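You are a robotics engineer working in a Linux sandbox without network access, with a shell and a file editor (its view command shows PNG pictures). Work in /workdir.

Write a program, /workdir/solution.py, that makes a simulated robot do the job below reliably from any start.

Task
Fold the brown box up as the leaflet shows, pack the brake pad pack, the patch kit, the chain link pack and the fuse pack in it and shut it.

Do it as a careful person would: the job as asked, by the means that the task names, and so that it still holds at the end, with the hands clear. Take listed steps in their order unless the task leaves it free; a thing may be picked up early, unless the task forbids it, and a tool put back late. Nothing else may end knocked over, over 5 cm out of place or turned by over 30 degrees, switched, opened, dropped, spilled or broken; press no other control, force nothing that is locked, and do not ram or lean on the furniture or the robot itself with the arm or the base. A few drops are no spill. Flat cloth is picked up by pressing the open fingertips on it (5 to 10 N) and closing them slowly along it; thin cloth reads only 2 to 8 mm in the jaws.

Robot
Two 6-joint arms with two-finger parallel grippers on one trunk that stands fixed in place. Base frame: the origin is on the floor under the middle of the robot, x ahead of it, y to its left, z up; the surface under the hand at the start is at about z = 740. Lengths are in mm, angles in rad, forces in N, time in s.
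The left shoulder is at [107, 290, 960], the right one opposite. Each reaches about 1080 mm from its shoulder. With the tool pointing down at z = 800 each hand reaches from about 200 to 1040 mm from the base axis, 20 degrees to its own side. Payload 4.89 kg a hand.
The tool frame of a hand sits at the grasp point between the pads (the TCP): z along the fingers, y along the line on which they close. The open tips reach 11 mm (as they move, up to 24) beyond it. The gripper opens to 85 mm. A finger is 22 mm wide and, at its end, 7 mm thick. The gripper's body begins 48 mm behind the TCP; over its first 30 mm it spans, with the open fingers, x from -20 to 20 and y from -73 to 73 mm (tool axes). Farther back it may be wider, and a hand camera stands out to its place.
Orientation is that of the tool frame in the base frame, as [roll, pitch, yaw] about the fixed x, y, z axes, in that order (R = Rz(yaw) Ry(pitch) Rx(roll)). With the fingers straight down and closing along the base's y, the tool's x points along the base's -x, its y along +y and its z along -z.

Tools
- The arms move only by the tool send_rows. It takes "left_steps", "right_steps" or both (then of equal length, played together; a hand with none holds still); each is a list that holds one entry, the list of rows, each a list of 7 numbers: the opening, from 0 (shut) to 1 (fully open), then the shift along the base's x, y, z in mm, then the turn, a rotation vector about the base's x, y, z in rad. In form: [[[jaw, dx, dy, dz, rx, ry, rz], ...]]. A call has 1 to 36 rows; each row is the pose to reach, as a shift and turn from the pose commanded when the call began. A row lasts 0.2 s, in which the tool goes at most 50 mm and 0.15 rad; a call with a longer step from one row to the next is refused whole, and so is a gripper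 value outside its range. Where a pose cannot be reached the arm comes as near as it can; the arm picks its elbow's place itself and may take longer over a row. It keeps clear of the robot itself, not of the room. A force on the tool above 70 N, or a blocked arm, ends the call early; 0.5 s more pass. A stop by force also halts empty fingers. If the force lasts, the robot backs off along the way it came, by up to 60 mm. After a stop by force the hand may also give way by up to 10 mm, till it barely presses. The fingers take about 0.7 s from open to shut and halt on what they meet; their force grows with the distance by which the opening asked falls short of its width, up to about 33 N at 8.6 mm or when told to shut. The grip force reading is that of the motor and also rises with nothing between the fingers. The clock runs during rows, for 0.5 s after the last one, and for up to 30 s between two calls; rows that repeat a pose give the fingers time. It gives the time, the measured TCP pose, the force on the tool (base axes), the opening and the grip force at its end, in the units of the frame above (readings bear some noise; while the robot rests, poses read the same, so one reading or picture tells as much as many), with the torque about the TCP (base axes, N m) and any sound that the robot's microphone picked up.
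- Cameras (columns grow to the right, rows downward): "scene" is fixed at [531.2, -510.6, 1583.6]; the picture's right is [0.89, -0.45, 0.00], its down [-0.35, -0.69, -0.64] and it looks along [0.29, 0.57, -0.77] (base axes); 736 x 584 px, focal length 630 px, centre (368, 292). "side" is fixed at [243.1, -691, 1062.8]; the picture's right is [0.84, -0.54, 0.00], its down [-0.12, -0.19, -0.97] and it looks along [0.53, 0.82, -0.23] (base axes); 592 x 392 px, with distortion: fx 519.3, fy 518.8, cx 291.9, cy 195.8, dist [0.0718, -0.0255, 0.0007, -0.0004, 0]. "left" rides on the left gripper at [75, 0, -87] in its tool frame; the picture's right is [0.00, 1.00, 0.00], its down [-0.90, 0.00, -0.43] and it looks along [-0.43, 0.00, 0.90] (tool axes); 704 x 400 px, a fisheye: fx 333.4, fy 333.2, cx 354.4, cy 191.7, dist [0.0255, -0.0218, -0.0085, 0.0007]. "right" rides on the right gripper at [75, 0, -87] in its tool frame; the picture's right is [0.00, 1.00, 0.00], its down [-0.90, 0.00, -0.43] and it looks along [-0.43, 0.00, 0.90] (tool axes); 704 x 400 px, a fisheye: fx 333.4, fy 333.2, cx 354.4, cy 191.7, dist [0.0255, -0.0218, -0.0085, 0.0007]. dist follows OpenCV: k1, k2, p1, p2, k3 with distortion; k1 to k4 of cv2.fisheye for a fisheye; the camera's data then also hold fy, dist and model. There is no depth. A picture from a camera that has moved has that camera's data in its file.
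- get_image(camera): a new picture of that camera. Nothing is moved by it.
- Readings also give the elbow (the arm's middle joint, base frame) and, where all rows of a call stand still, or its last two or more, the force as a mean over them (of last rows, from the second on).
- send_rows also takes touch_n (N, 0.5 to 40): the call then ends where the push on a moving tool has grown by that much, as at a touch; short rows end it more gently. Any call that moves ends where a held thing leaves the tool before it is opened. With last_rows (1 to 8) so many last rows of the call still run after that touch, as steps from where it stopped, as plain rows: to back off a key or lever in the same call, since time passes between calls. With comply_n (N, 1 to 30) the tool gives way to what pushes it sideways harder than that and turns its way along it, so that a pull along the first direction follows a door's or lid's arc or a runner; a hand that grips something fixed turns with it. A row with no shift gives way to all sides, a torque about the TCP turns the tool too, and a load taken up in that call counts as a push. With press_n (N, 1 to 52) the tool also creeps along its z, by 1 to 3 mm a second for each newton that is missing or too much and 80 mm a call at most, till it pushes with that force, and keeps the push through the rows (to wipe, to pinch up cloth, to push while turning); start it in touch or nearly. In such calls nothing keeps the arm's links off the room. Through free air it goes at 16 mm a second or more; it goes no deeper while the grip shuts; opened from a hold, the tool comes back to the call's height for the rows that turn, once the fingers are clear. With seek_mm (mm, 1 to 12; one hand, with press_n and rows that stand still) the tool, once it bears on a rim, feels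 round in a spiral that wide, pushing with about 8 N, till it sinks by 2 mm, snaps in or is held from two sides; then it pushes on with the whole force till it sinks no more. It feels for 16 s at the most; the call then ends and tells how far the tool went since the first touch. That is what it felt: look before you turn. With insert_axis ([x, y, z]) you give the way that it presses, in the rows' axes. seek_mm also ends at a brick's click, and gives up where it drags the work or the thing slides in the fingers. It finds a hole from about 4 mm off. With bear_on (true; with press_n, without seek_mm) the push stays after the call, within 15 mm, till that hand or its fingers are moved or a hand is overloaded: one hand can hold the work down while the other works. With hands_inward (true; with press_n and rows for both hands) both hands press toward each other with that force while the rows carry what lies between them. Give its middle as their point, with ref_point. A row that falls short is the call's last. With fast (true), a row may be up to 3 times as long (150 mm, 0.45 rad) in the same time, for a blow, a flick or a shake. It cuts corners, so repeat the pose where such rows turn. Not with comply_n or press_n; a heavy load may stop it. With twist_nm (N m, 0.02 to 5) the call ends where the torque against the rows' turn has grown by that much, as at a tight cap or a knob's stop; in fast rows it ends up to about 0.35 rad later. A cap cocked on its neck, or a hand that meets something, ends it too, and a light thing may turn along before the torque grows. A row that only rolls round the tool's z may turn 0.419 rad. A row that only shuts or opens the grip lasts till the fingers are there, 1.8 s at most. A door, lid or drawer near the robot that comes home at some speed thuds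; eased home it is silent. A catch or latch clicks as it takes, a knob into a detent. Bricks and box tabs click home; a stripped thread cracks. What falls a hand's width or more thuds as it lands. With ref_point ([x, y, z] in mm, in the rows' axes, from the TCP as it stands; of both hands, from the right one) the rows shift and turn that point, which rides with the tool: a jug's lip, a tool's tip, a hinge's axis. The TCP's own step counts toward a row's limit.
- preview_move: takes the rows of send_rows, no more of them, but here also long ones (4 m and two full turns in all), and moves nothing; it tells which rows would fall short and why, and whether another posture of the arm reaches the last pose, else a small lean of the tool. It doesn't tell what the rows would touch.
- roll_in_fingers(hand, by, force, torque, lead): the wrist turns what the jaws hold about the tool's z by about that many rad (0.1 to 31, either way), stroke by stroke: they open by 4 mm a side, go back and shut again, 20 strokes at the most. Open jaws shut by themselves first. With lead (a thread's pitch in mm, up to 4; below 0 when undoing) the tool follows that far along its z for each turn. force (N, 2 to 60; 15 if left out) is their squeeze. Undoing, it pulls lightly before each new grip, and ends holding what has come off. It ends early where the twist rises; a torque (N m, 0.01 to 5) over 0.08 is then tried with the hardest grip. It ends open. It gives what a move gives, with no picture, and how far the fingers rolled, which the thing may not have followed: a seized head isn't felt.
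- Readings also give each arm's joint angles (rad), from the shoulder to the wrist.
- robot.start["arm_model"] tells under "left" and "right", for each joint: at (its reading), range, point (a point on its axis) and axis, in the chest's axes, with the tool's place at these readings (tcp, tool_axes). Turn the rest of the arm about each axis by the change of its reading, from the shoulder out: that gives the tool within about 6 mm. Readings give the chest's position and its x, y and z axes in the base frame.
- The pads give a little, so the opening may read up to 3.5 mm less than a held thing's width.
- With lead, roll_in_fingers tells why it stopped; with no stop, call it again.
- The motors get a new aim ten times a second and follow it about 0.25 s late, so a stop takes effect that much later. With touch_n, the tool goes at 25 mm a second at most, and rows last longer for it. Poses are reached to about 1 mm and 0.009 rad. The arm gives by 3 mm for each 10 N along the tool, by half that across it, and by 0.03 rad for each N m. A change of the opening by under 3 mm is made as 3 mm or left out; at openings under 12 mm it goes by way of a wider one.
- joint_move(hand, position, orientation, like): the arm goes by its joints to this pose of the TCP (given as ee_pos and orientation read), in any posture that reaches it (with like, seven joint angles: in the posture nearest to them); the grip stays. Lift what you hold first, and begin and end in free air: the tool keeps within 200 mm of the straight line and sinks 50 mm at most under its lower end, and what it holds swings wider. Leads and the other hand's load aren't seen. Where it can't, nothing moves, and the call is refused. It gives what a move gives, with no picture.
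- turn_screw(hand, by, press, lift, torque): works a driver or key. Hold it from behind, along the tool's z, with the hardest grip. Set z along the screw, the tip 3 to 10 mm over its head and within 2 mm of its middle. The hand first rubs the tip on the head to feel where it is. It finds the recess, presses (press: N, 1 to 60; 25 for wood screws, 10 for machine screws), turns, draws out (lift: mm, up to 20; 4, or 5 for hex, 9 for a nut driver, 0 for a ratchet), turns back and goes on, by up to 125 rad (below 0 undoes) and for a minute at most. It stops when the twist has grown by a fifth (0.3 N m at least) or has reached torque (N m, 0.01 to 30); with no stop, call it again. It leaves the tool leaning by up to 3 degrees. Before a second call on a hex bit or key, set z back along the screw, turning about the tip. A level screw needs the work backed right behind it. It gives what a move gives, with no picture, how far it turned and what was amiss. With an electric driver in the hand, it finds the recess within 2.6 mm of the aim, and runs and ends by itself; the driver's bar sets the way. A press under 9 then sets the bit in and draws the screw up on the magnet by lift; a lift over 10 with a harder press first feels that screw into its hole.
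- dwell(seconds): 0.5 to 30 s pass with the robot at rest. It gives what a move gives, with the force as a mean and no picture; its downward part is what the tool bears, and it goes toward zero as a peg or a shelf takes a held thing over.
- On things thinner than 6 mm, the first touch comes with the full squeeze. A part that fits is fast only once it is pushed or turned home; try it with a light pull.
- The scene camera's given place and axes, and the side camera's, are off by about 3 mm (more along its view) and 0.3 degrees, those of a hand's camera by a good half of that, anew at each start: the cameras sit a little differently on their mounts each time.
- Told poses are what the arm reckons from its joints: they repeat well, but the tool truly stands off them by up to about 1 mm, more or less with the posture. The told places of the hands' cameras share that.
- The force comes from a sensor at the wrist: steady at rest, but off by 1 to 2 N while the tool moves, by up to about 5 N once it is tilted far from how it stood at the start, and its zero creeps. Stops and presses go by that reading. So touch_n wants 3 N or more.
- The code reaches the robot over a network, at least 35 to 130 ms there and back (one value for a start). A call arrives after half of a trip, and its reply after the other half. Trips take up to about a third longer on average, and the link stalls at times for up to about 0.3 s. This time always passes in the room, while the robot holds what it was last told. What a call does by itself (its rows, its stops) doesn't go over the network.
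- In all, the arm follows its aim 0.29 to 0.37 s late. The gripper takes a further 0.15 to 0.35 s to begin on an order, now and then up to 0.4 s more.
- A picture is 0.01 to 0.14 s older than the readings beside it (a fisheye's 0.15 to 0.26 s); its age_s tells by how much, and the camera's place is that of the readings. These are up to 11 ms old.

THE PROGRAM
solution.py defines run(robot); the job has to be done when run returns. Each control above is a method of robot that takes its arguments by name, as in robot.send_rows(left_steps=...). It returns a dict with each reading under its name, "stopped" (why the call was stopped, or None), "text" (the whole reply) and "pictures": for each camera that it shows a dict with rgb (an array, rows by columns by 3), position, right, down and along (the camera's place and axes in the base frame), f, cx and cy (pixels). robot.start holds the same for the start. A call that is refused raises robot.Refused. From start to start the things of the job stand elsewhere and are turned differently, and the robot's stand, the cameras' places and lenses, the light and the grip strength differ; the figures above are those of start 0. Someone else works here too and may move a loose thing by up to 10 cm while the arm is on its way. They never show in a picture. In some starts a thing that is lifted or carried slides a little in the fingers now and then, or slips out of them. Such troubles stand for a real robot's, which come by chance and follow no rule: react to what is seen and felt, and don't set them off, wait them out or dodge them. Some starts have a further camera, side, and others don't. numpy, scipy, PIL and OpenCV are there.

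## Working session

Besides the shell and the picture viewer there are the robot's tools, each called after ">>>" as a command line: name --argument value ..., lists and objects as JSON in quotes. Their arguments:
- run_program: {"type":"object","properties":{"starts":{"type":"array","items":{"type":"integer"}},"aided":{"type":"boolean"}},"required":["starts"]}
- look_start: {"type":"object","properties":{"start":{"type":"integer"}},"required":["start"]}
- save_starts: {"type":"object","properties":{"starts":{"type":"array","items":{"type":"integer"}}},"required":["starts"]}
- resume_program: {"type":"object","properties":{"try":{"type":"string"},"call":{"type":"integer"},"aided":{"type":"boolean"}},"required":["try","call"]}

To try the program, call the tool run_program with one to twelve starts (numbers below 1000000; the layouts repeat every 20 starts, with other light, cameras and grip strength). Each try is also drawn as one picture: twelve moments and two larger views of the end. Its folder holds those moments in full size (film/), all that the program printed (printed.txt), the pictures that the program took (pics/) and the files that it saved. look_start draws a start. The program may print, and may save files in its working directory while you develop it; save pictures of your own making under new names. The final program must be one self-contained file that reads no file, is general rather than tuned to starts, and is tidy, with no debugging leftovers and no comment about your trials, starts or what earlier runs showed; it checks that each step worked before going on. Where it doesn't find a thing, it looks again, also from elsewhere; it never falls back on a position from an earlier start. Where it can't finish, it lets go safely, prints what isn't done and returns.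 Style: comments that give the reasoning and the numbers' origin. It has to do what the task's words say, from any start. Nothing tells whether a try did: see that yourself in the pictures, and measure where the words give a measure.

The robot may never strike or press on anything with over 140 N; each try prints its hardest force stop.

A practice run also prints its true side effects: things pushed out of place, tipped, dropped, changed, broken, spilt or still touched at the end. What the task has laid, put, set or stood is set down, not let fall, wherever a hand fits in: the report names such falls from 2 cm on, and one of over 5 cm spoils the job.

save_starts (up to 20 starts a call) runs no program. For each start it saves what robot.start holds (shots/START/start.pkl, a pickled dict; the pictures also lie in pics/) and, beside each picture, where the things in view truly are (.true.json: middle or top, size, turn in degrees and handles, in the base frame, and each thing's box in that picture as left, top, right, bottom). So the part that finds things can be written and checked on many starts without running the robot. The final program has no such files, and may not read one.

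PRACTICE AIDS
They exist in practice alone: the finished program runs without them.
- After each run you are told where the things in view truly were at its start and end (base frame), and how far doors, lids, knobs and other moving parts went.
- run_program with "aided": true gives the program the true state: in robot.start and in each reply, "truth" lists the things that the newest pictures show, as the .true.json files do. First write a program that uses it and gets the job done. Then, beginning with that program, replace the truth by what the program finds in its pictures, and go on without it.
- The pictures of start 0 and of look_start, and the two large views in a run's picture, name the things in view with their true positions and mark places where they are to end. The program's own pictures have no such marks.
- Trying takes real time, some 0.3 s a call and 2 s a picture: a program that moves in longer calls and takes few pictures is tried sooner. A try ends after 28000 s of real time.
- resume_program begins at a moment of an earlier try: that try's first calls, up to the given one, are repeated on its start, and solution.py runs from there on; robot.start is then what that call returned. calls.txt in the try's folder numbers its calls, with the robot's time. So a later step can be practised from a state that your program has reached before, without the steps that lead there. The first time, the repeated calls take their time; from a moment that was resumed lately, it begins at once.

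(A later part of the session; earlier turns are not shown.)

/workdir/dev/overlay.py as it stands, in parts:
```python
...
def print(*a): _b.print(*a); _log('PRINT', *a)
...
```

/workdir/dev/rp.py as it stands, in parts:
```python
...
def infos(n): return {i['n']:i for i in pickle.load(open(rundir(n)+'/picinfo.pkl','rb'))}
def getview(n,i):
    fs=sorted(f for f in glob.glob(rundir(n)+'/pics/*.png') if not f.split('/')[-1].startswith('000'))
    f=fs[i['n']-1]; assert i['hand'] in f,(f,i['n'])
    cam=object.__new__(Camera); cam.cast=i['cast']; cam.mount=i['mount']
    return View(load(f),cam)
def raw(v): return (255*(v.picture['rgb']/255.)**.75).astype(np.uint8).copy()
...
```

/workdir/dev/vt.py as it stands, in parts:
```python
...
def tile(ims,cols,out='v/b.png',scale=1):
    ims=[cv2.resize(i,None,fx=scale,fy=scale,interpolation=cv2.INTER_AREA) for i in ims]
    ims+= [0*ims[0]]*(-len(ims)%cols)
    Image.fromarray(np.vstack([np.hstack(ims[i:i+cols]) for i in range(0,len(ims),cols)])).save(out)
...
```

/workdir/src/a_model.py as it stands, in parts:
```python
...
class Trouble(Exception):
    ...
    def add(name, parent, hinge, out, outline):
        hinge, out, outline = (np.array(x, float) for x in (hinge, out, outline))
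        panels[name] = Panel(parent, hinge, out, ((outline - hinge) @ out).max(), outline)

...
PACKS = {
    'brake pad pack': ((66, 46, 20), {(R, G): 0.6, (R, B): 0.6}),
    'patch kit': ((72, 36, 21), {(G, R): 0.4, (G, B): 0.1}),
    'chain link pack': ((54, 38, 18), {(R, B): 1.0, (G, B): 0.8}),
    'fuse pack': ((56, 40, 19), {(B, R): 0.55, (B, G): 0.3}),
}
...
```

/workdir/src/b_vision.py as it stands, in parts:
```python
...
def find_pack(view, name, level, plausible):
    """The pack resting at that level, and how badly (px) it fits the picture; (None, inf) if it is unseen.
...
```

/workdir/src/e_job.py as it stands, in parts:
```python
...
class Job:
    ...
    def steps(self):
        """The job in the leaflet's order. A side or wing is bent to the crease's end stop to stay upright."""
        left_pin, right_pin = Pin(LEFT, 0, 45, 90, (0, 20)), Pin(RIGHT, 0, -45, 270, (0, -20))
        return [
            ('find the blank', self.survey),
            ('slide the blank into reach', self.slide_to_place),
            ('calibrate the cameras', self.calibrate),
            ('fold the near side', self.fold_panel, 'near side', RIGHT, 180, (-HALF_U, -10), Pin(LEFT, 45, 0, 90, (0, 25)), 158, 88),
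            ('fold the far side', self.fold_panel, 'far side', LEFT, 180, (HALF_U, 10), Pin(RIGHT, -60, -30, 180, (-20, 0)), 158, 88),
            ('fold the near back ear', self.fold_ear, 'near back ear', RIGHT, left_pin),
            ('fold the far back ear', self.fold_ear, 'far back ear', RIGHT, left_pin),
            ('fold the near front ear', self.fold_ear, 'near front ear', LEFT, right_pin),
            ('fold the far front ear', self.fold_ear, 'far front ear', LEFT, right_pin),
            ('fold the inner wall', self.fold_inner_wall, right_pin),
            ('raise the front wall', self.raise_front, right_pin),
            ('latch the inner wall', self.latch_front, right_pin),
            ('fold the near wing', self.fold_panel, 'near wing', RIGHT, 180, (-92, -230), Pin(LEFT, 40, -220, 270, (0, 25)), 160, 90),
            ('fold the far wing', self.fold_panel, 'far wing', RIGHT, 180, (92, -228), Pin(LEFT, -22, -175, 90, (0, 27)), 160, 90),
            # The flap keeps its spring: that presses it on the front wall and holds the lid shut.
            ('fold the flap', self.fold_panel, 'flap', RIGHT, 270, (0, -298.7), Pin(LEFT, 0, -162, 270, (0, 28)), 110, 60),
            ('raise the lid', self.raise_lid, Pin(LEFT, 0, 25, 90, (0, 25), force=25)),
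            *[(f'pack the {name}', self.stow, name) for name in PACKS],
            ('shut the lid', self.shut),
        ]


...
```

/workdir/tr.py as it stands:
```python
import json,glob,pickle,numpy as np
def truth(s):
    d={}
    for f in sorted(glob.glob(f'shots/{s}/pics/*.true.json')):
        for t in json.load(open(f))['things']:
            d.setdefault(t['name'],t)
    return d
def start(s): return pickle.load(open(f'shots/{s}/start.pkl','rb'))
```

```bash
cd /workdir && sed -i 's/Pin(LEFT, 45, 0, 90, (0, 25))/Pin(LEFT, 45, 0, 90, (0, 31))/; s/Pin(RIGHT, -60, -30, 180, (-20, 0))/Pin(RIGHT, -55, -30, 180, (-23, 0))/' src/e_job.py && OMP_NUM_THREADS=1 python3 dev/fake.py | grep side; ./mk --tries 2
```

```text
fold the near side           links 10:49 [[45, -4, 18], [-71, -10, 42]]
fold the far side            grip  10:18 7:18 16:18 0:18 5:18 6:18 [[71, 10, 42], [-49, -30, 18]]
```

>>> run_program --starts '[9,13,6]' --aided true

```text
start 9: the program ran to its end; ended at 847 s after 330 calls; force stops 0; side effects: none; picture: runs/027_start9/film.png
truly, at the start (base frame, mm): brown box middle [571.0, 4.0, 741.0], turned 151.0 degrees; brake pad pack middle [590.0, 470.0, 750.0], turned -106.0 degrees; brown box inside top [571.0, 3.0, 743.0], turned 151.0 degrees; patch kit middle [624.0, 299.0, 750.0], turned 78.0 degrees; chain link pack middle [522.0, 309.0, 749.0], turned 179.0 degrees; fuse pack middle [726.0, 228.0, 749.0], turned -175.0 degrees; brown box back wall middle [518.0, -94.0, 741.0], turned to -0.0 degrees (shut 90.0, open 0.0); brown box left side middle [678.0, -54.0, 741.0], turned to 0.0 degrees (shut 90.0, open 0.0); brown box right side middle [465.0, 62.0, 741.0], turned to 0.0 degrees (shut 90.0, open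 0.0); brown box left back ear middle [625.0, -151.0, 741.0], turned to 0.0 degrees (shut 90.0, open 0.0); brown box front wall middle [625.0, 102.0, 741.0], turned to -0.0 degrees (shut 90.0, open 0.0); brown box right back ear middle [412.0, -35.0, 741.0], turned to 0.0 degrees (shut 90.0, open 0.0); brown box wall top middle [638.0, 126.0, 741.0], turned to -0.0 degrees (shut 90.0, open 0.0); brown box left front ear middle [731.0, 45.0, 741.0], turned to -0.0 degrees (shut 90.0, open 0.0); brown box lid middle [468.0, -187.0, 741.0], turned to 0.0 degrees (shut 90.0, open 0.0); brown box right front ear middle [519.0, 161.0, 741.0], turned to -0.0 degrees (shut 90.0, open 0.0)
truly, at the end (base frame, mm): brown box middle [510.0, 84.0, 741.0], turned 178.0 degrees; brake pad pack middle [470.0, 54.0, 753.0], turned -2.0 degrees; brown box inside top [510.0, 82.0, 743.0], turned 178.0 degrees; patch kit middle [548.0, 118.0, 753.0], turned -2.0 degrees; chain link pack middle [473.0, 121.0, 752.0], turned 178.0 degrees; fuse pack middle [547.0, 51.0, 752.0], turned 178.0 degrees; brown box wall top middle [513.0, 167.0, 791.0], turned to 78.7 degrees (shut 90.0, open 0.0); brown box front wall middle [513.0, 170.0, 766.0], turned to 89.5 degrees (shut 90.0, open 0.0); brown box inner wall middle [513.0, 163.0, 768.0], turned to 100.3 degrees (shut 90.0, open 0.0); brown box lid flap middle [513.0, 159.0, 770.0], turned to 87.4 degrees (shut 90.0, open 0.0); brown box right front ear middle [445.0, 170.0, 766.0], turned to 89.6 degrees (shut 90.0, open 0.0); brown box left front ear middle [580.0, 164.0, 766.0], turned to 89.6 degrees (shut 90.0, open 0.0); brown box lid middle [509.0, 77.0, 791.0], turned to 92.3 degrees (shut 90.0, open 0.0); brown box right lid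 wing middle [418.0, 84.0, 772.0], turned to 90.3 degrees (shut 90.0, open 0.0); brown box right side middle [413.0, 87.0, 766.0], turned to 89.2 degrees (shut 90.0, open 0.0); brown box left lid wing middle [601.0, 76.0, 772.0], turned to 91.9 degrees (shut 90.0, open 0.0)
truly, parts that move: brown box back wall turns from 90 (shut) to 0 (open) degrees: -0 at the start, -1 to 90.5 on the way, 87.7 at the end; brown box left side turns from 90 (shut) to 0 (open) degrees: 0 at the start, 0 to 152.2 on the way, 89.2 at the end; brown box right side turns from 90 (shut) to 0 (open) degrees: 0 at the start, 0 to 149.9 on the way, 89.2 at the end; brown box left back ear turns from 90 (shut) to 0 (open) degrees: 0 at the start, -49.7 to 151.5 on the way, 89.4 at the end; brown box front wall turns from 90 (shut) to 0 (open) degrees: -0 at the start, -0.2 to 90.8 on the way, 89.5 at the end; brown box right back ear turns from 90 (shut) to 0 (open) degrees: 0 at the start, -41.2 to 151.8 on the way, 89.4 at the end; brown box wall top turns from 90 (shut) to 0 (open) degrees: -0 at the start, -0.4 to 80.6 on the way, 78.7 at the end; brown box left front ear turns from 90 (shut) to 0 (open) degrees: -0 at the start, -49.7 to 152.3 on the way, 89.6 at the end
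The box is folded, packed and shut.

start 13: the program ran to its end; ended at 897 s after 359 calls; force stops 0; side effects: none; picture: runs/027_start13/film.png
truly, at the start (base frame, mm): brown box middle [708.0, 9.0, 741.0], turned -167.0 degrees; brake pad pack middle [882.0, 452.0, 750.0], turned -125.0 degrees; brown box inside top [709.0, 7.0, 743.0], turned -167.0 degrees; patch kit middle [644.0, 388.0, 750.0], turned 120.0 degrees; chain link pack middle [832.0, 255.0, 749.0], turned 155.0 degrees; fuse pack middle [872.0, 352.0, 749.0], turned 10.0 degrees; brown box right side middle [591.0, -19.0, 741.0], turned to 0.0 degrees (shut 90.0, open 0.0); brown box right front ear middle [565.0, 90.0, 741.0], turned to -0.0 degrees (shut 90.0, open 0.0); brown box right back ear middle [616.0, -127.0, 741.0], turned to 0.0 degrees (shut 90.0, open 0.0); brown box front wall middle [683.0, 117.0, 741.0], turned to -0.0 degrees (shut 90.0, open 0.0); brown box back wall middle [734.0, -100.0, 741.0], turned to -0.0 degrees (shut 90.0, open 0.0); brown box wall top middle [676.0, 144.0, 741.0], turned to -0.0 degrees (shut 90.0, open 0.0); brown box inner wall middle [670.0, 171.0, 741.0], turned to -0.0 degrees (shut 90.0, open 0.0); brown box right lid wing middle [651.0, -232.0, 741.0], turned to 0.0 degrees (shut 90.0, open 0.0); brown box lid middle [759.0, -203.0, 741.0], turned to 0.0 degrees (shut 90.0, open 0.0); brown box left side middle [826.0, 37.0, 741.0], turned to 0.0 degrees (shut 90.0, open 0.0)
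truly, at the end (base frame, mm): brown box middle [679.0, 0.0, 741.0], turned -172.0 degrees; brake pad pack middle [646.0, -36.0, 753.0], turned 8.0 degrees; brown box inside top [679.0, -2.0, 743.0], turned -172.0 degrees; patch kit middle [712.0, 41.0, 753.0], turned -172.0 degrees; chain link pack middle [636.0, 30.0, 752.0], turned -172.0 degrees; fuse pack middle [721.0, -26.0, 752.0], turned 8.0 degrees; brown box wall top middle [667.0, 82.0, 791.0], turned to 78.4 degrees (shut 90.0, open 0.0); brown box front wall middle [666.0, 86.0, 766.0], turned to 89.5 degrees (shut 90.0, open 0.0); brown box inner wall middle [667.0, 79.0, 768.0], turned to 100.6 degrees (shut 90.0, open 0.0); brown box lid flap middle [668.0, 74.0, 769.0], turned to 86.6 degrees (shut 90.0, open 0.0); brown box right front ear middle [600.0, 73.0, 766.0], turned to 89.6 degrees (shut 90.0, open 0.0); brown box left front ear middle [734.0, 92.0, 766.0], turned to 89.6 degrees (shut 90.0, open 0.0); brown box lid middle [679.0, -7.0, 790.0], turned to 93.1 degrees (shut 90.0, open 0.0); brown box right lid wing middle [588.0, -17.0, 771.0], turned to 90.2 degrees (shut 90.0, open 0.0); brown box right side middle [583.0, -14.0, 766.0], turned to 89.3 degrees (shut 90.0, open 0.0); brown box left lid wing middle [769.0, 8.0, 771.0], turned to 92.2 degrees (shut 90.0, open 0.0)
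truly, parts that move: brown box right side turns from 90 (shut) to 0 (open) degrees: 0 at the start, 0 to 150.3 on the way, 89.3 at the end; brown box right front ear turns from 90 (shut) to 0 (open) degrees: -0 at the start, -43 to 152 on the way, 89.6 at the end; brown box right back ear turns from 90 (shut) to 0 (open) degrees: 0 at the start, -42.9 to 151.8 on the way, 89.4 at the end; brown box front wall turns from 90 (shut) to 0 (open) degrees: -0 at the start, -0.2 to 90.6 on the way, 89.5 at the end; brown box back wall turns from 90 (shut) to 0 (open) degrees: -0 at the start, -0.7 to 90.5 on the way, 87.4 at the end; brown box wall top turns from 90 (shut) to 0 (open) degrees: -0 at the start, -1.5 to 80.5 on the way, 78.4 at the end; brown box inner wall turns from 90 (shut) to 0 (open) degrees: -0 at the start, -0 to 135.7 on the way, 100.6 at the end; brown box right lid wing turns from 90 (shut) to 0 (open) degrees: 0 at the start, 0 to 154.6 on the way, 90.2 at the end
fold the near wing: the near wing stands at 7 degrees
pack the brake pad pack: the box is not where it was
The box is folded, packed and shut.

start 6: the program ran to its end; ended at 898 s after 351 calls; force stops 0; side effects: none; picture: runs/027_start6/film.png
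truly, at the start (base frame, mm): brown box middle [582.0, 141.0, 741.0], turned 180.0 degrees; brake pad pack middle [694.0, 430.0, 750.0], turned 64.0 degrees; brown box inside top [582.0, 139.0, 743.0], turned 180.0 degrees; patch kit middle [573.0, 593.0, 750.0], turned 42.0 degrees; chain link pack middle [566.0, 372.0, 749.0], turned -77.0 degrees; fuse pack middle [800.0, 381.0, 749.0], turned 117.0 degrees; brown box back wall middle [582.0, 29.0, 741.0], turned to -0.0 degrees (shut 90.0, open 0.0); brown box right back ear middle [461.0, 30.0, 741.0], turned to 0.0 degrees (shut 90.0, open 0.0); brown box right side middle [461.0, 141.0, 741.0], turned to 0.0 degrees (shut 90.0, open 0.0); brown box left back ear middle [703.0, 29.0, 741.0], turned to 0.0 degrees (shut 90.0, open 0.0); brown box left side middle [703.0, 140.0, 741.0], turned to 0.0 degrees (shut 90.0, open 0.0); brown box lid middle [582.0, -77.0, 741.0], turned to 0.0 degrees (shut 90.0, open 0.0); brown box front wall middle [582.0, 252.0, 741.0], turned to -0.0 degrees (shut 90.0, open 0.0); brown box right lid wing middle [471.0, -80.0, 741.0], turned to 0.0 degrees (shut 90.0, open 0.0); brown box right front ear middle [461.0, 253.0, 741.0], turned to -0.0 degrees (shut 90.0, open 0.0); brown box wall top middle [583.0, 280.0, 741.0], turned to -0.0 degrees (shut 90.0, open 0.0)
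truly, at the end (base frame, mm): brown box middle [575.0, 124.0, 741.0], turned -179.0 degrees; brake pad pack middle [537.0, 94.0, 753.0], turned 1.0 degrees; brown box inside top [575.0, 122.0, 743.0], turned -179.0 degrees; patch kit middle [611.0, 161.0, 753.0], turned 0.0 degrees; chain link pack middle [538.0, 159.0, 752.0], turned 0.0 degrees; fuse pack middle [616.0, 94.0, 752.0], turned -180.0 degrees; brown box wall top middle [574.0, 207.0, 791.0], turned to 78.5 degrees (shut 90.0, open 0.0); brown box front wall middle [574.0, 211.0, 766.0], turned to 89.5 degrees (shut 90.0, open 0.0); brown box inner wall middle [574.0, 204.0, 768.0], turned to 100.5 degrees (shut 90.0, open 0.0); brown box lid flap middle [574.0, 199.0, 768.0], turned to 86.5 degrees (shut 90.0, open 0.0); brown box right front ear middle [506.0, 207.0, 766.0], turned to 89.6 degrees (shut 90.0, open 0.0); brown box left front ear middle [641.0, 208.0, 766.0], turned to 89.6 degrees (shut 90.0, open 0.0); brown box lid middle [575.0, 117.0, 790.0], turned to 93.2 degrees (shut 90.0, open 0.0); brown box right lid wing middle [483.0, 119.0, 770.0], turned to 91.2 degrees (shut 90.0, open 0.0); brown box right side middle [478.0, 123.0, 766.0], turned to 89.3 degrees (shut 90.0, open 0.0); brown box left lid wing middle [666.0, 121.0, 770.0], turned to 92.5 degrees (shut 90.0, open 0.0)
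truly, parts that move: brown box back wall turns from 90 (shut) to 0 (open) degrees: -0 at the start, -1.1 to 90.5 on the way, 87.5 at the end; brown box right back ear turns from 90 (shut) to 0 (open) degrees: 0 at the start, -39 to 152 on the way, 89.6 at the end; brown box right side turns from 90 (shut) to 0 (open) degrees: 0 at the start, 0 to 149.4 on the way, 89.3 at the end; brown box left back ear turns from 90 (shut) to 0 (open) degrees: 0 at the start, -36.8 to 152 on the way, 89.6 at the end; brown box left side turns from 90 (shut) to 0 (open) degrees: 0 at the start, 0 to 148.9 on the way, 88.7 at the end; brown box lid turns from 90 (shut) to 0 (open) degrees: 0 at the start, -0.4 to 93.2 on the way, 93.2 at the end; brown box front wall turns from 90 (shut) to 0 (open) degrees: -0 at the start, -0.2 to 90.6 on the way, 89.5 at the end; brown box right lid wing turns from 90 (shut) to 0 (open) degrees: 0 at the start, 0 to 155.7 on the way, 91.2 at the end
latch the inner wall: the tabs did not click home
The box is folded, packed and shut.
```

```bash
cd /workdir; cat > sm <<'EOF'
#!/usr/bin/env python3
"""./sm RUN [context lines]: only what is unusual"""
import sys,glob,re
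n=sys.argv[1].split('_'); ctx=int(sys.argv[2]) if sys.argv[2:] else 0
for d in sorted(glob.glob('/workdir/runs/%03d_start%s'%(int(n[0]),n[1] if n[1:] else '*'))):
    print('####',d.split('/')[-1]); L=[re.sub(r'\.(?=[ \]])','',re.sub(r' +',' ',l)).replace('[ ','[').replace(' ]',']').strip() for l in open(d+'/log.txt')]
    L=[l for l in L if 'go_home' not in l or 'STOP' in l]; show=set(); slides=0; last=''
    for i,l in enumerate(L):
        if l.startswith('PRINT') and 'packed and shut' not in l: show|=set(range(max(0,i-ctx),i+1))
        if 'STOP' in l or 'REFUSED' in l or 'Error' in l or ('heard' in l and 'click, click' not in l): show.add(i)
        if ' FOLD ' in l and ('False' in l or min(map(float,re.findall(r' m(-?[\d.]+)',l)))<0.03) and 'true 89.' not in l.replace('ear','true 89.ear')[-12:]+'' or (' FOLD ' in l and 'False' in l): show.add(i)
        m=re.search(r'SEE .* ok=(\w+) n\d+ sh([\d.]+) sp([\d.]+) ?(?:err \[(\S+) (\S+) \S+\] (\S+))?',l)
        if m:
            if 'slide_to' in l: slides+=1
            if m[1]=='False' or float(m[2])<.5 or (m[4] and float(m[3])<1.3 and i>25 and (max(abs(float(m[4])),abs(float(m[5])))>2.9 or abs(float(m[6]))>1)): show.add(i)
        m=re.search(r'PACK .* ok=(\w+) .*?(?:err \[(\S+) (\S+)\] (\S+))',l)
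        if ' PACK ' in l and 'survey' not in l and (not m or m[1]=='False' or max(abs(float(m[2])),abs(float(m[3])))>3 or abs(float(m[4]))>3): show.add(i)
        if l.startswith('done'): last=l
    for i in sorted(show): print(L[i][:190])
    print('slides',slides,last,L[-1])
EOF
chmod +x sm; ./sm 27 16
```

```text
#### 027_start13
149 413.9 l pin:901 tip[41 -230.4 6.7] F[-4 3 37] w85.8
150 SEE pic[24] pin:904 ok=True n178 sh0.72 sp0.42 err [1.3 -0.6 -0.2] 0.0 0.2s
151 417.7 r lift_panel:961 tip[-74.5 -229.9 14.3] F[-0 0 0] w0.0
152 419.8 r lift_panel:962 tip[-74.5 -230.1 3.1] F[-1 0 2] w0.0 TOUCH
153 422.3 r lift_panel:964 tip[-152.8 -230.1 28] F[-1 -0 0] w0.0
154 424.4 r lift_panel:966 tip[-151.7 -230.1 0.7] F[-1 -0 0] w0.0
155 426.1 r lift_panel:972 tip[-143.7 -229.8 0.2] F[-1 0 0] w0.0 TOUCH
156 431.2 r lift_panel:979 tip[-113.9 -229.6 35] F[-1 -0 0] w0.0 Wn=3 BOX 676 -3 y8.3 t0
157 433.8 wait FL[-1 2 42] FR[-0 -1 -0]
158 436.1 r lift_panel:982 tip[-149.3 -229.4 8] F[-1 0 0] w0.0
159 440.4 r fold_panel:995 tip[-71.6 -229.6 15.2] F[-1 0 0] w0.0
160 446.9 wait FL[-2 2 42] FR[-1 -0 -0]
161 449.0 r fold_panel:998 tip[-134.2 -230.1 32.9] F[-0 -1 0] w0.0
163 SEE pic[25] is_folded:869 ok=True n173 sh0.62 sp0.40 err [1.3 -1.4 -0.2] -0.0 0.1s
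165 SEE pic[26] is_folded:869 ok=True n112 sh0.47 sp0.70 err [0.9 -0.6 -0.2] 0.0 0.1s
165 FOLD near wing False ['pic25 7 m-0.53', 'pic26 7 m-0.43'] true 3.4
PRINT fold the near wing: the near wing stands at 7 degrees
245 SEE pic[36] is_folded:869 ok=True n329 sh0.80 sp0.86 err [1.1 -1.9 -0.2] -0.0 0.2s
245 FOLD back wall True ['pic36 39 m0.58'] true 39.1
246 677.0 l unpin:911 tip[-0.8 17.6 53.7] F[1 -1 0] w84.8 FL=51
done: Sn=89 Sf=89 Enf=90 Enb=90 FW=90 WT=78 IW=100 BW=39 Wn=91 Efb=90 FL=51 Wf=93 Eff=90
== pack the brake pad pack (call 247, t 681)
248 684.2 l look_down_on:1119 tip[254.7 359.5 139.6] F[-0 -1 0] w84.8
249 PACK pic[37] locate_pack:1127 brake pad pack ok=True [66 46 20] err [-0.4 1.5] -0.0 true [263 423 10]
250 689.2 l pick:1139 tip[263.6 425.4 65.6] F[-0 -1 1] w84.8
251 PACK pic[38] pick:1141 brake pad pack ok=True [66 46 20] err [1.5 1.9] -0.2 true [263 423 10]
252 691.0 l pick:1154 tip[263.6 424.3 38.1] F[-1 -1 1] w57.9
253 692.9 l pick:1155 tip[264.1 424.4 10.1] F[-0 -1 0] w57.9
254 695.1 l pick:1156 tip[264.5 424.8 8] F[-1 -1 0] w46.1
255 698.6 l put:1176 tip[-0.2 164.5 70.5] F[-1 -2 0] w46.1
256 SEE pic[39] put:1178 ok=False n7 sh0.25 sp4.51 err [3.7 1.4 -0.2] 3.7 0.1s
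257 701.0 l put:1179 tip[-0.7 164.8 220.6] F[-0 -1 -1] w46.1
258 SEE pic[40] put:1180 ok=False n45 sh0.34 sp3.43 err [38.8 92.7 -0.2] -0.5 0.1s
PRINT pack the brake pad pack: the box is not where it was
268 PACK pic[43] locate_pack:1127 brake pad pack ok=False [66 46 20] err [226.5 295.9] -40.2 true [-0 162 10]
315 PACK pic[56] locate_pack:1127 chain link pack ok=False [54 38 18] err [-0.1 -1.2] 0.1 true [-38 38 12]
317 PACK pic[57] locate_pack:1127 chain link pack ok=False [54 38 18] err [-0.1 -1.2] 0.1 true [-38 38 12]
319 PACK pic[58] locate_pack:1127 chain link pack ok=True [54 38 18] err [5 -8.4] -23.7 true [-38 38 12]
slides 1 done: Sn=89 Sf=89 Enf=90 Enb=89 FW=90 WT=78 IW=101 BW=87 LID=93 Wn=90 Efb=89 FL=87 Wf=92 Eff=90 END t 896 calls 359 cpu 15
#### 027_start6
18 SEE pic[4] slide_to_place:937 ok=True n107 sh0.49 sp0.43 err [0.2 0.7 -0.5] -0.2 0.1s
31 SEE pic[6] slide_to_place:937 ok=True n101 sh0.48 sp0.45 err [-0.4 1.1 -0.2] -0.4 0.1s
142 405.5 l latch_front:1073 tip[-48.1 71.4 50] F[-2 -1 -0] w39.2 FW=90 WT=6 IW=81
143 407.2 l latch_front:1076 tip[-47.9 70.2 42.1] F[-1 0 1] w39.2 WT=8 IW=96
144 409.2 l latch_front:1076 tip[-48.7 69.8 33.4] F[-0 -1 2] w36.4 IW=113
145 411.0 l latch_front:1076 tip[-48.1 72 28.1] F[-0 -1 3] w31.0 WT=9 IW=127
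146 412.7 l latch_front:1076 tip[-47.9 75.3 25.6] F[1 -5 4] w23.0 WT=16 IW=134
147 414.9 l latch_front:1076 tip[-47.9 78.8 22.1] F[-0 -5 4] w15.8 WT=38 IW=128 BOX 571 118 y0.2 t0
148 416.4 l latch_front:1076 tip[-47.9 80.7 20.9] F[-0 -6 0] w12.2 Sf=89 WT=46 IW=126
149 417.5 r latch_front:1079 tip[-2.4 -35.5 43.9] F[-0 0 -2] w85.3 WT=53 IW=123 BOX 571 120 y0.0 t0
150 420.1 r latch_front:1081 tip[66.9 80.7 66.4] F[0 0 -0] w0.0 WT=57 IW=121
151 423.8 r latch_front:1082 tip[66.2 81.5 53.6] F[-6 -3 26] w0.0 WT=72 IW=108 BOX 571 119 y0.5 t1
152 424.8 r latch_front:1084 tip[66.2 81.2 60.6] F[0 0 -0] w0.0 WT=74 IW=106 BOX 571 119 y0.5 t0
154 431.2 l latch_front:1086 tip[-48 82.6 21.5] F[-0 -1 1] w33.8 FW=87 WT=54 IW=97 BOX 571 124 y0.1 t0
155 432.6 l latch_front:1087 tip[-48.3 82.8 109.1] F[-0 -1 -1] w33.8 FW=52 WT=40 IW=74 Eff=88 BOX 568 121 y0.5 t0
157 SEE pic[25] is_folded:869 ok=True n103 sh0.55 sp1.36 err [-2.4 0.8 -0.2] 0.5 0.1s
159 SEE pic[26] is_folded:869 ok=True n68 sh0.48 sp1.74 err [-0.3 2.3 -0.2] -0.1 0.1s
159 FOLD front wall False ['pic25 52 m-0.49', 'pic26 51 m-0.54'] true 52.3
PRINT latch the inner wall: the tabs did not click home
283 PACK pic[44] pick:1141 patch kit ok=True [72 36 21] err [1.3 22.9] -0.6 true [6 391 10]
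slides 2 done: Sn=89 Sf=89 Enf=90 Enb=90 Efb=90 FW=90 WT=78 BW=88 LID=93 Wn=91 IW=100 FL=86 Wf=92 Eff=90 END t 898 calls 351 cpu 14
#### 027_start9
141 FOLD front wall True ['pic24 59 m0.01'] true 51.0
slides 2 done: Sn=89 Sf=89 Enf=90 Eff=90 Enb=89 Efb=89 FW=90 WT=79 BW=88 LID=92 FL=87 Wn=90 Wf=92 IW=100 END t 847 calls 330 cpu 13
```

```bash
cd /workdir && ./lg 27 'latch_front:108[12]|latch_front:1076' | awk '/####/||NR%1==0' | grep -E '####|108|w1[0-9]\.' | cut -c1-150; ./lg 27_6 | grep -A12 'PACK pic\[43\]' | cut -c1-140; python3 dev/rp.py 27_13 raw 2 1 55 56 57 58
```

```text
#### 027_start13
 134 380.4 l latch_front:1076 tip[-47.7 77.8 23.1] F[-1 -8 5] w17.6 WT=30 IW=131
 135 382.3 l latch_front:1076 tip[-47.6 80.5 21] F[0 -6 2] w12.5 Sn=89 WT=47 IW=126
 138 386.7 r latch_front:1081 tip[65.9 81.2 66.1] F[-1 -0 0] w0.0 WT=54
 139 390.4 r latch_front:1082 tip[66.1 80.9 53.1] F[-9 -4 29] w0.0 WT=80 IW=100 Eff=90 BOX 673 -3 y8.6 t0 heard: click, click
#### 027_start6
 147 414.9 l latch_front:1076 tip[-47.9 78.8 22.1] F[-0 -5 4] w15.8 WT=38 IW=128 BOX 571 118 y0.2 t0
 148 416.4 l latch_front:1076 tip[-47.9 80.7 20.9] F[-0 -6 0] w12.2 Sf=89 WT=46 IW=126
 150 420.1 r latch_front:1081 tip[66.9 80.7 66.4] F[0 0 -0] w0.0 WT=57 IW=121
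 151 423.8 r latch_front:1082 tip[66.2 81.5 53.6] F[-6 -3 26] w0.0 WT=72 IW=108 BOX 571 119 y0.5 t1
 177 473.6 l latch_front:1076 tip[-48 81.5 21.3] F[-0 3 3] w13.3 WT=57 IW=115
 181 479.8 r latch_front:1081 tip[65.9 81.6 66.3] F[0 0 -0] w0.0 
 182 483.6 r latch_front:1082 tip[66.2 81 52.4] F[-9 -5 27] w0.0 WT=80 IW=100 BOX 569 120 y0.6 t1 heard: click, click
#### 027_start9
 149 420.0 l latch_front:1076 tip[-46.8 80.1 23] F[1 -0 7] w18.4 WT=30 IW=131
 150 422.1 l latch_front:1076 tip[-46.7 82.1 22.1] F[1 -1 5] w14.5 WT=41 IW=127
 152 425.9 r latch_front:1081 tip[65.8 81.1 66] F[0 -0 0] w0.0 WT=48 IW=124
 153 429.4 r latch_front:1082 tip[66.1 81 51.8] F[-6 -7 28] w0.0 WT=80 IW=101 BOX 505 82 y-2.0 t1
 281 PACK pic[43] locate_pack:1127 patch kit ok=True [72 36 21] err [1 0.5] -0.2 true [5 471 10]
 282 754.2 l pick:1139 tip[5.7 471.4 65] F[1 1 0] w85.3 
 283 PACK pic[44] pick:1141 patch kit ok=True [72 36 21] err [1.3 22.9] -0.6 true [6 391 10]
 284 758.9 l pick:1139 tip[6.7 413.1 64.5] F[0 0 0] w85.3 
 285 PACK pic[45] pick:1141 patch kit ok=True [72 36 21] err [-0 0.5] -0.6 true [6 391 10]
 286 761.1 l pick:1139 tip[6.2 390.9 65.6] F[0 1 -0] w85.3 
 287 PACK pic[46] pick:1141 patch kit ok=True [72 36 21] err [0.2 0.3] -0.9 true [6 391 10]
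 288 762.9 l pick:1154 tip[6.5 391 37.9] F[1 -0 0] w48.2 
 289 764.8 l pick:1155 tip[6.4 391.1 8.3] F[1 -1 -0] w48.2 
 290 767.4 l pick:1156 tip[6.4 391 6.7] F[0 -0 0] w36.0 
 291 770.7 l put:1176 tip[38.7 36.6 72.6] F[1 0 -1] w36.0 
 292 SEE pic[47] put:1178 ok=True n58 sh0.89 sp1.56 err [0.7 -0.9 -0.2] -0.1 0.2s 
 293 772.6 l put:1182 tip[37.4 37 72.8] F[0 -0 -1] w36.0 
```

View /workdir/v/b.png

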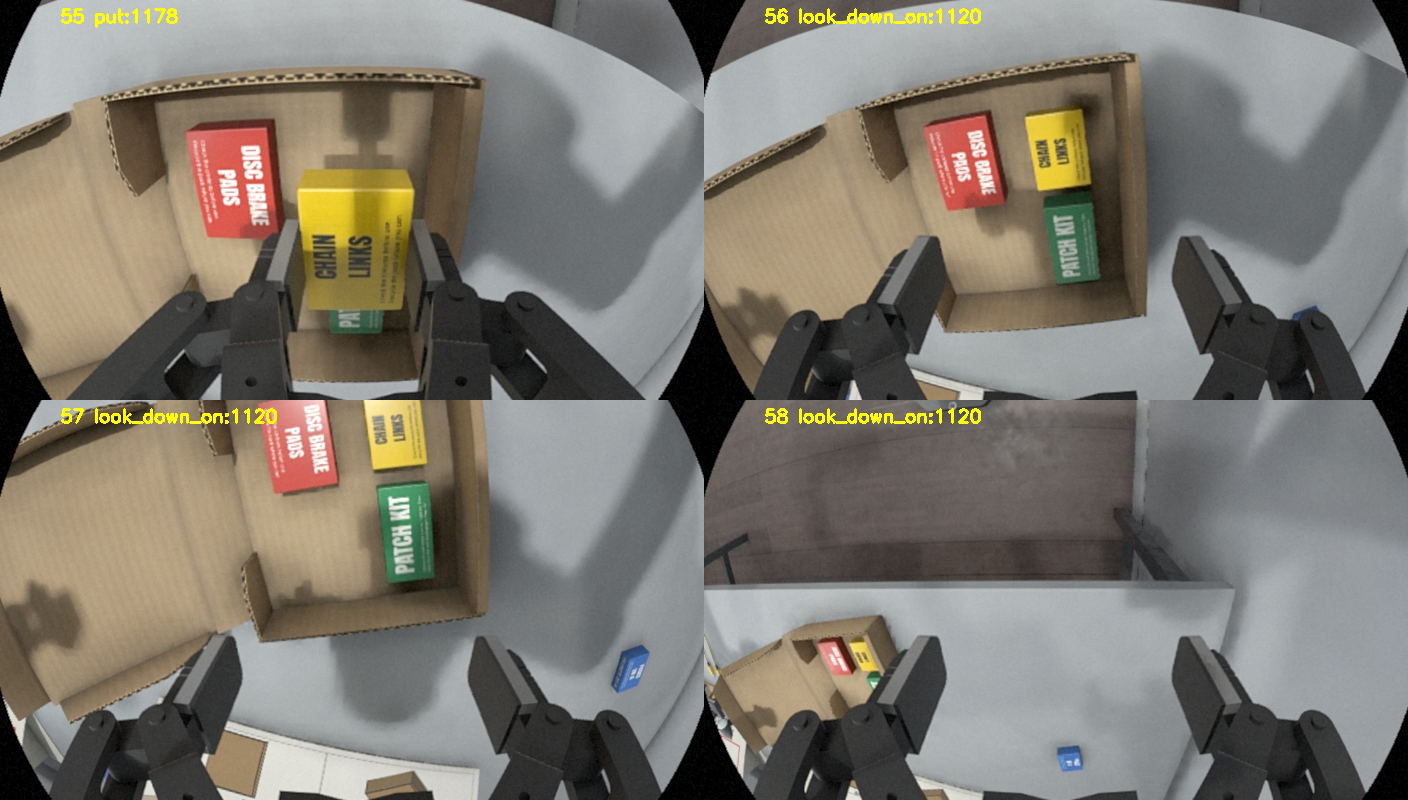

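```bash
cd /workdir && ./lg 27_9 heard; cat > dev/pt.py <<'EOF'
from rp import *
n=sys.argv[1]; I=infos(n); ims=[]
for k in sys.argv[2:]:
    i=I[int(k)]; v=getview(n,i); im=raw(v)//2
    for name,c in zip(PACKS,((255,0,0),(0,255,0),(255,255,0),(0,0,255))):
        mask=np.all([v.colour[...,a]-v.colour[...,b]>l for (a,b),l in PACKS[name][1].items()],axis=0); im[mask]=c
        p,e=find_pack(v,name,743,lambda p:True); print(k,name,e,p and (p.origin,p.size))
    ims.append(im)
tile(ims,2)
EOF
python3 dev/pt.py 27_13 56 57
```

```text
#### 027_start9
 154 430.5 r latch_front:1084 tip[66.2 80.7 62.8] F[-0 -1 -0] w0.0 BOX 505 82 y-2.2 t0 heard: click, click
56 brake pad pack 0.4996829579185725 (array([646.1, -36.4, 743. ]), array([66., 46., 20.]))
56 patch kit 0.48679128215897943 (array([712.1,  41.4, 743. ]), array([72., 36., 21.]))
56 chain link pack 1.812011431359831 (array([637.1,  31. , 743. ]), array([54., 38., 18.]))
56 fuse pack inf None
57 brake pad pack 1.1901426844196117 (array([646.9, -36. , 743. ]), array([66., 46., 20.]))
57 patch kit 0.7076018655283353 (array([712.3,  41.5, 743. ]), array([72., 36., 21.]))
57 chain link pack 4.4013821410396465 (array([645. ,  38.8, 743. ]), array([54., 38., 18.]))
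57 fuse pack 0.22855807969006317 (array([870.1, 349.8, 743. ]), array([56., 40., 19.]))
```

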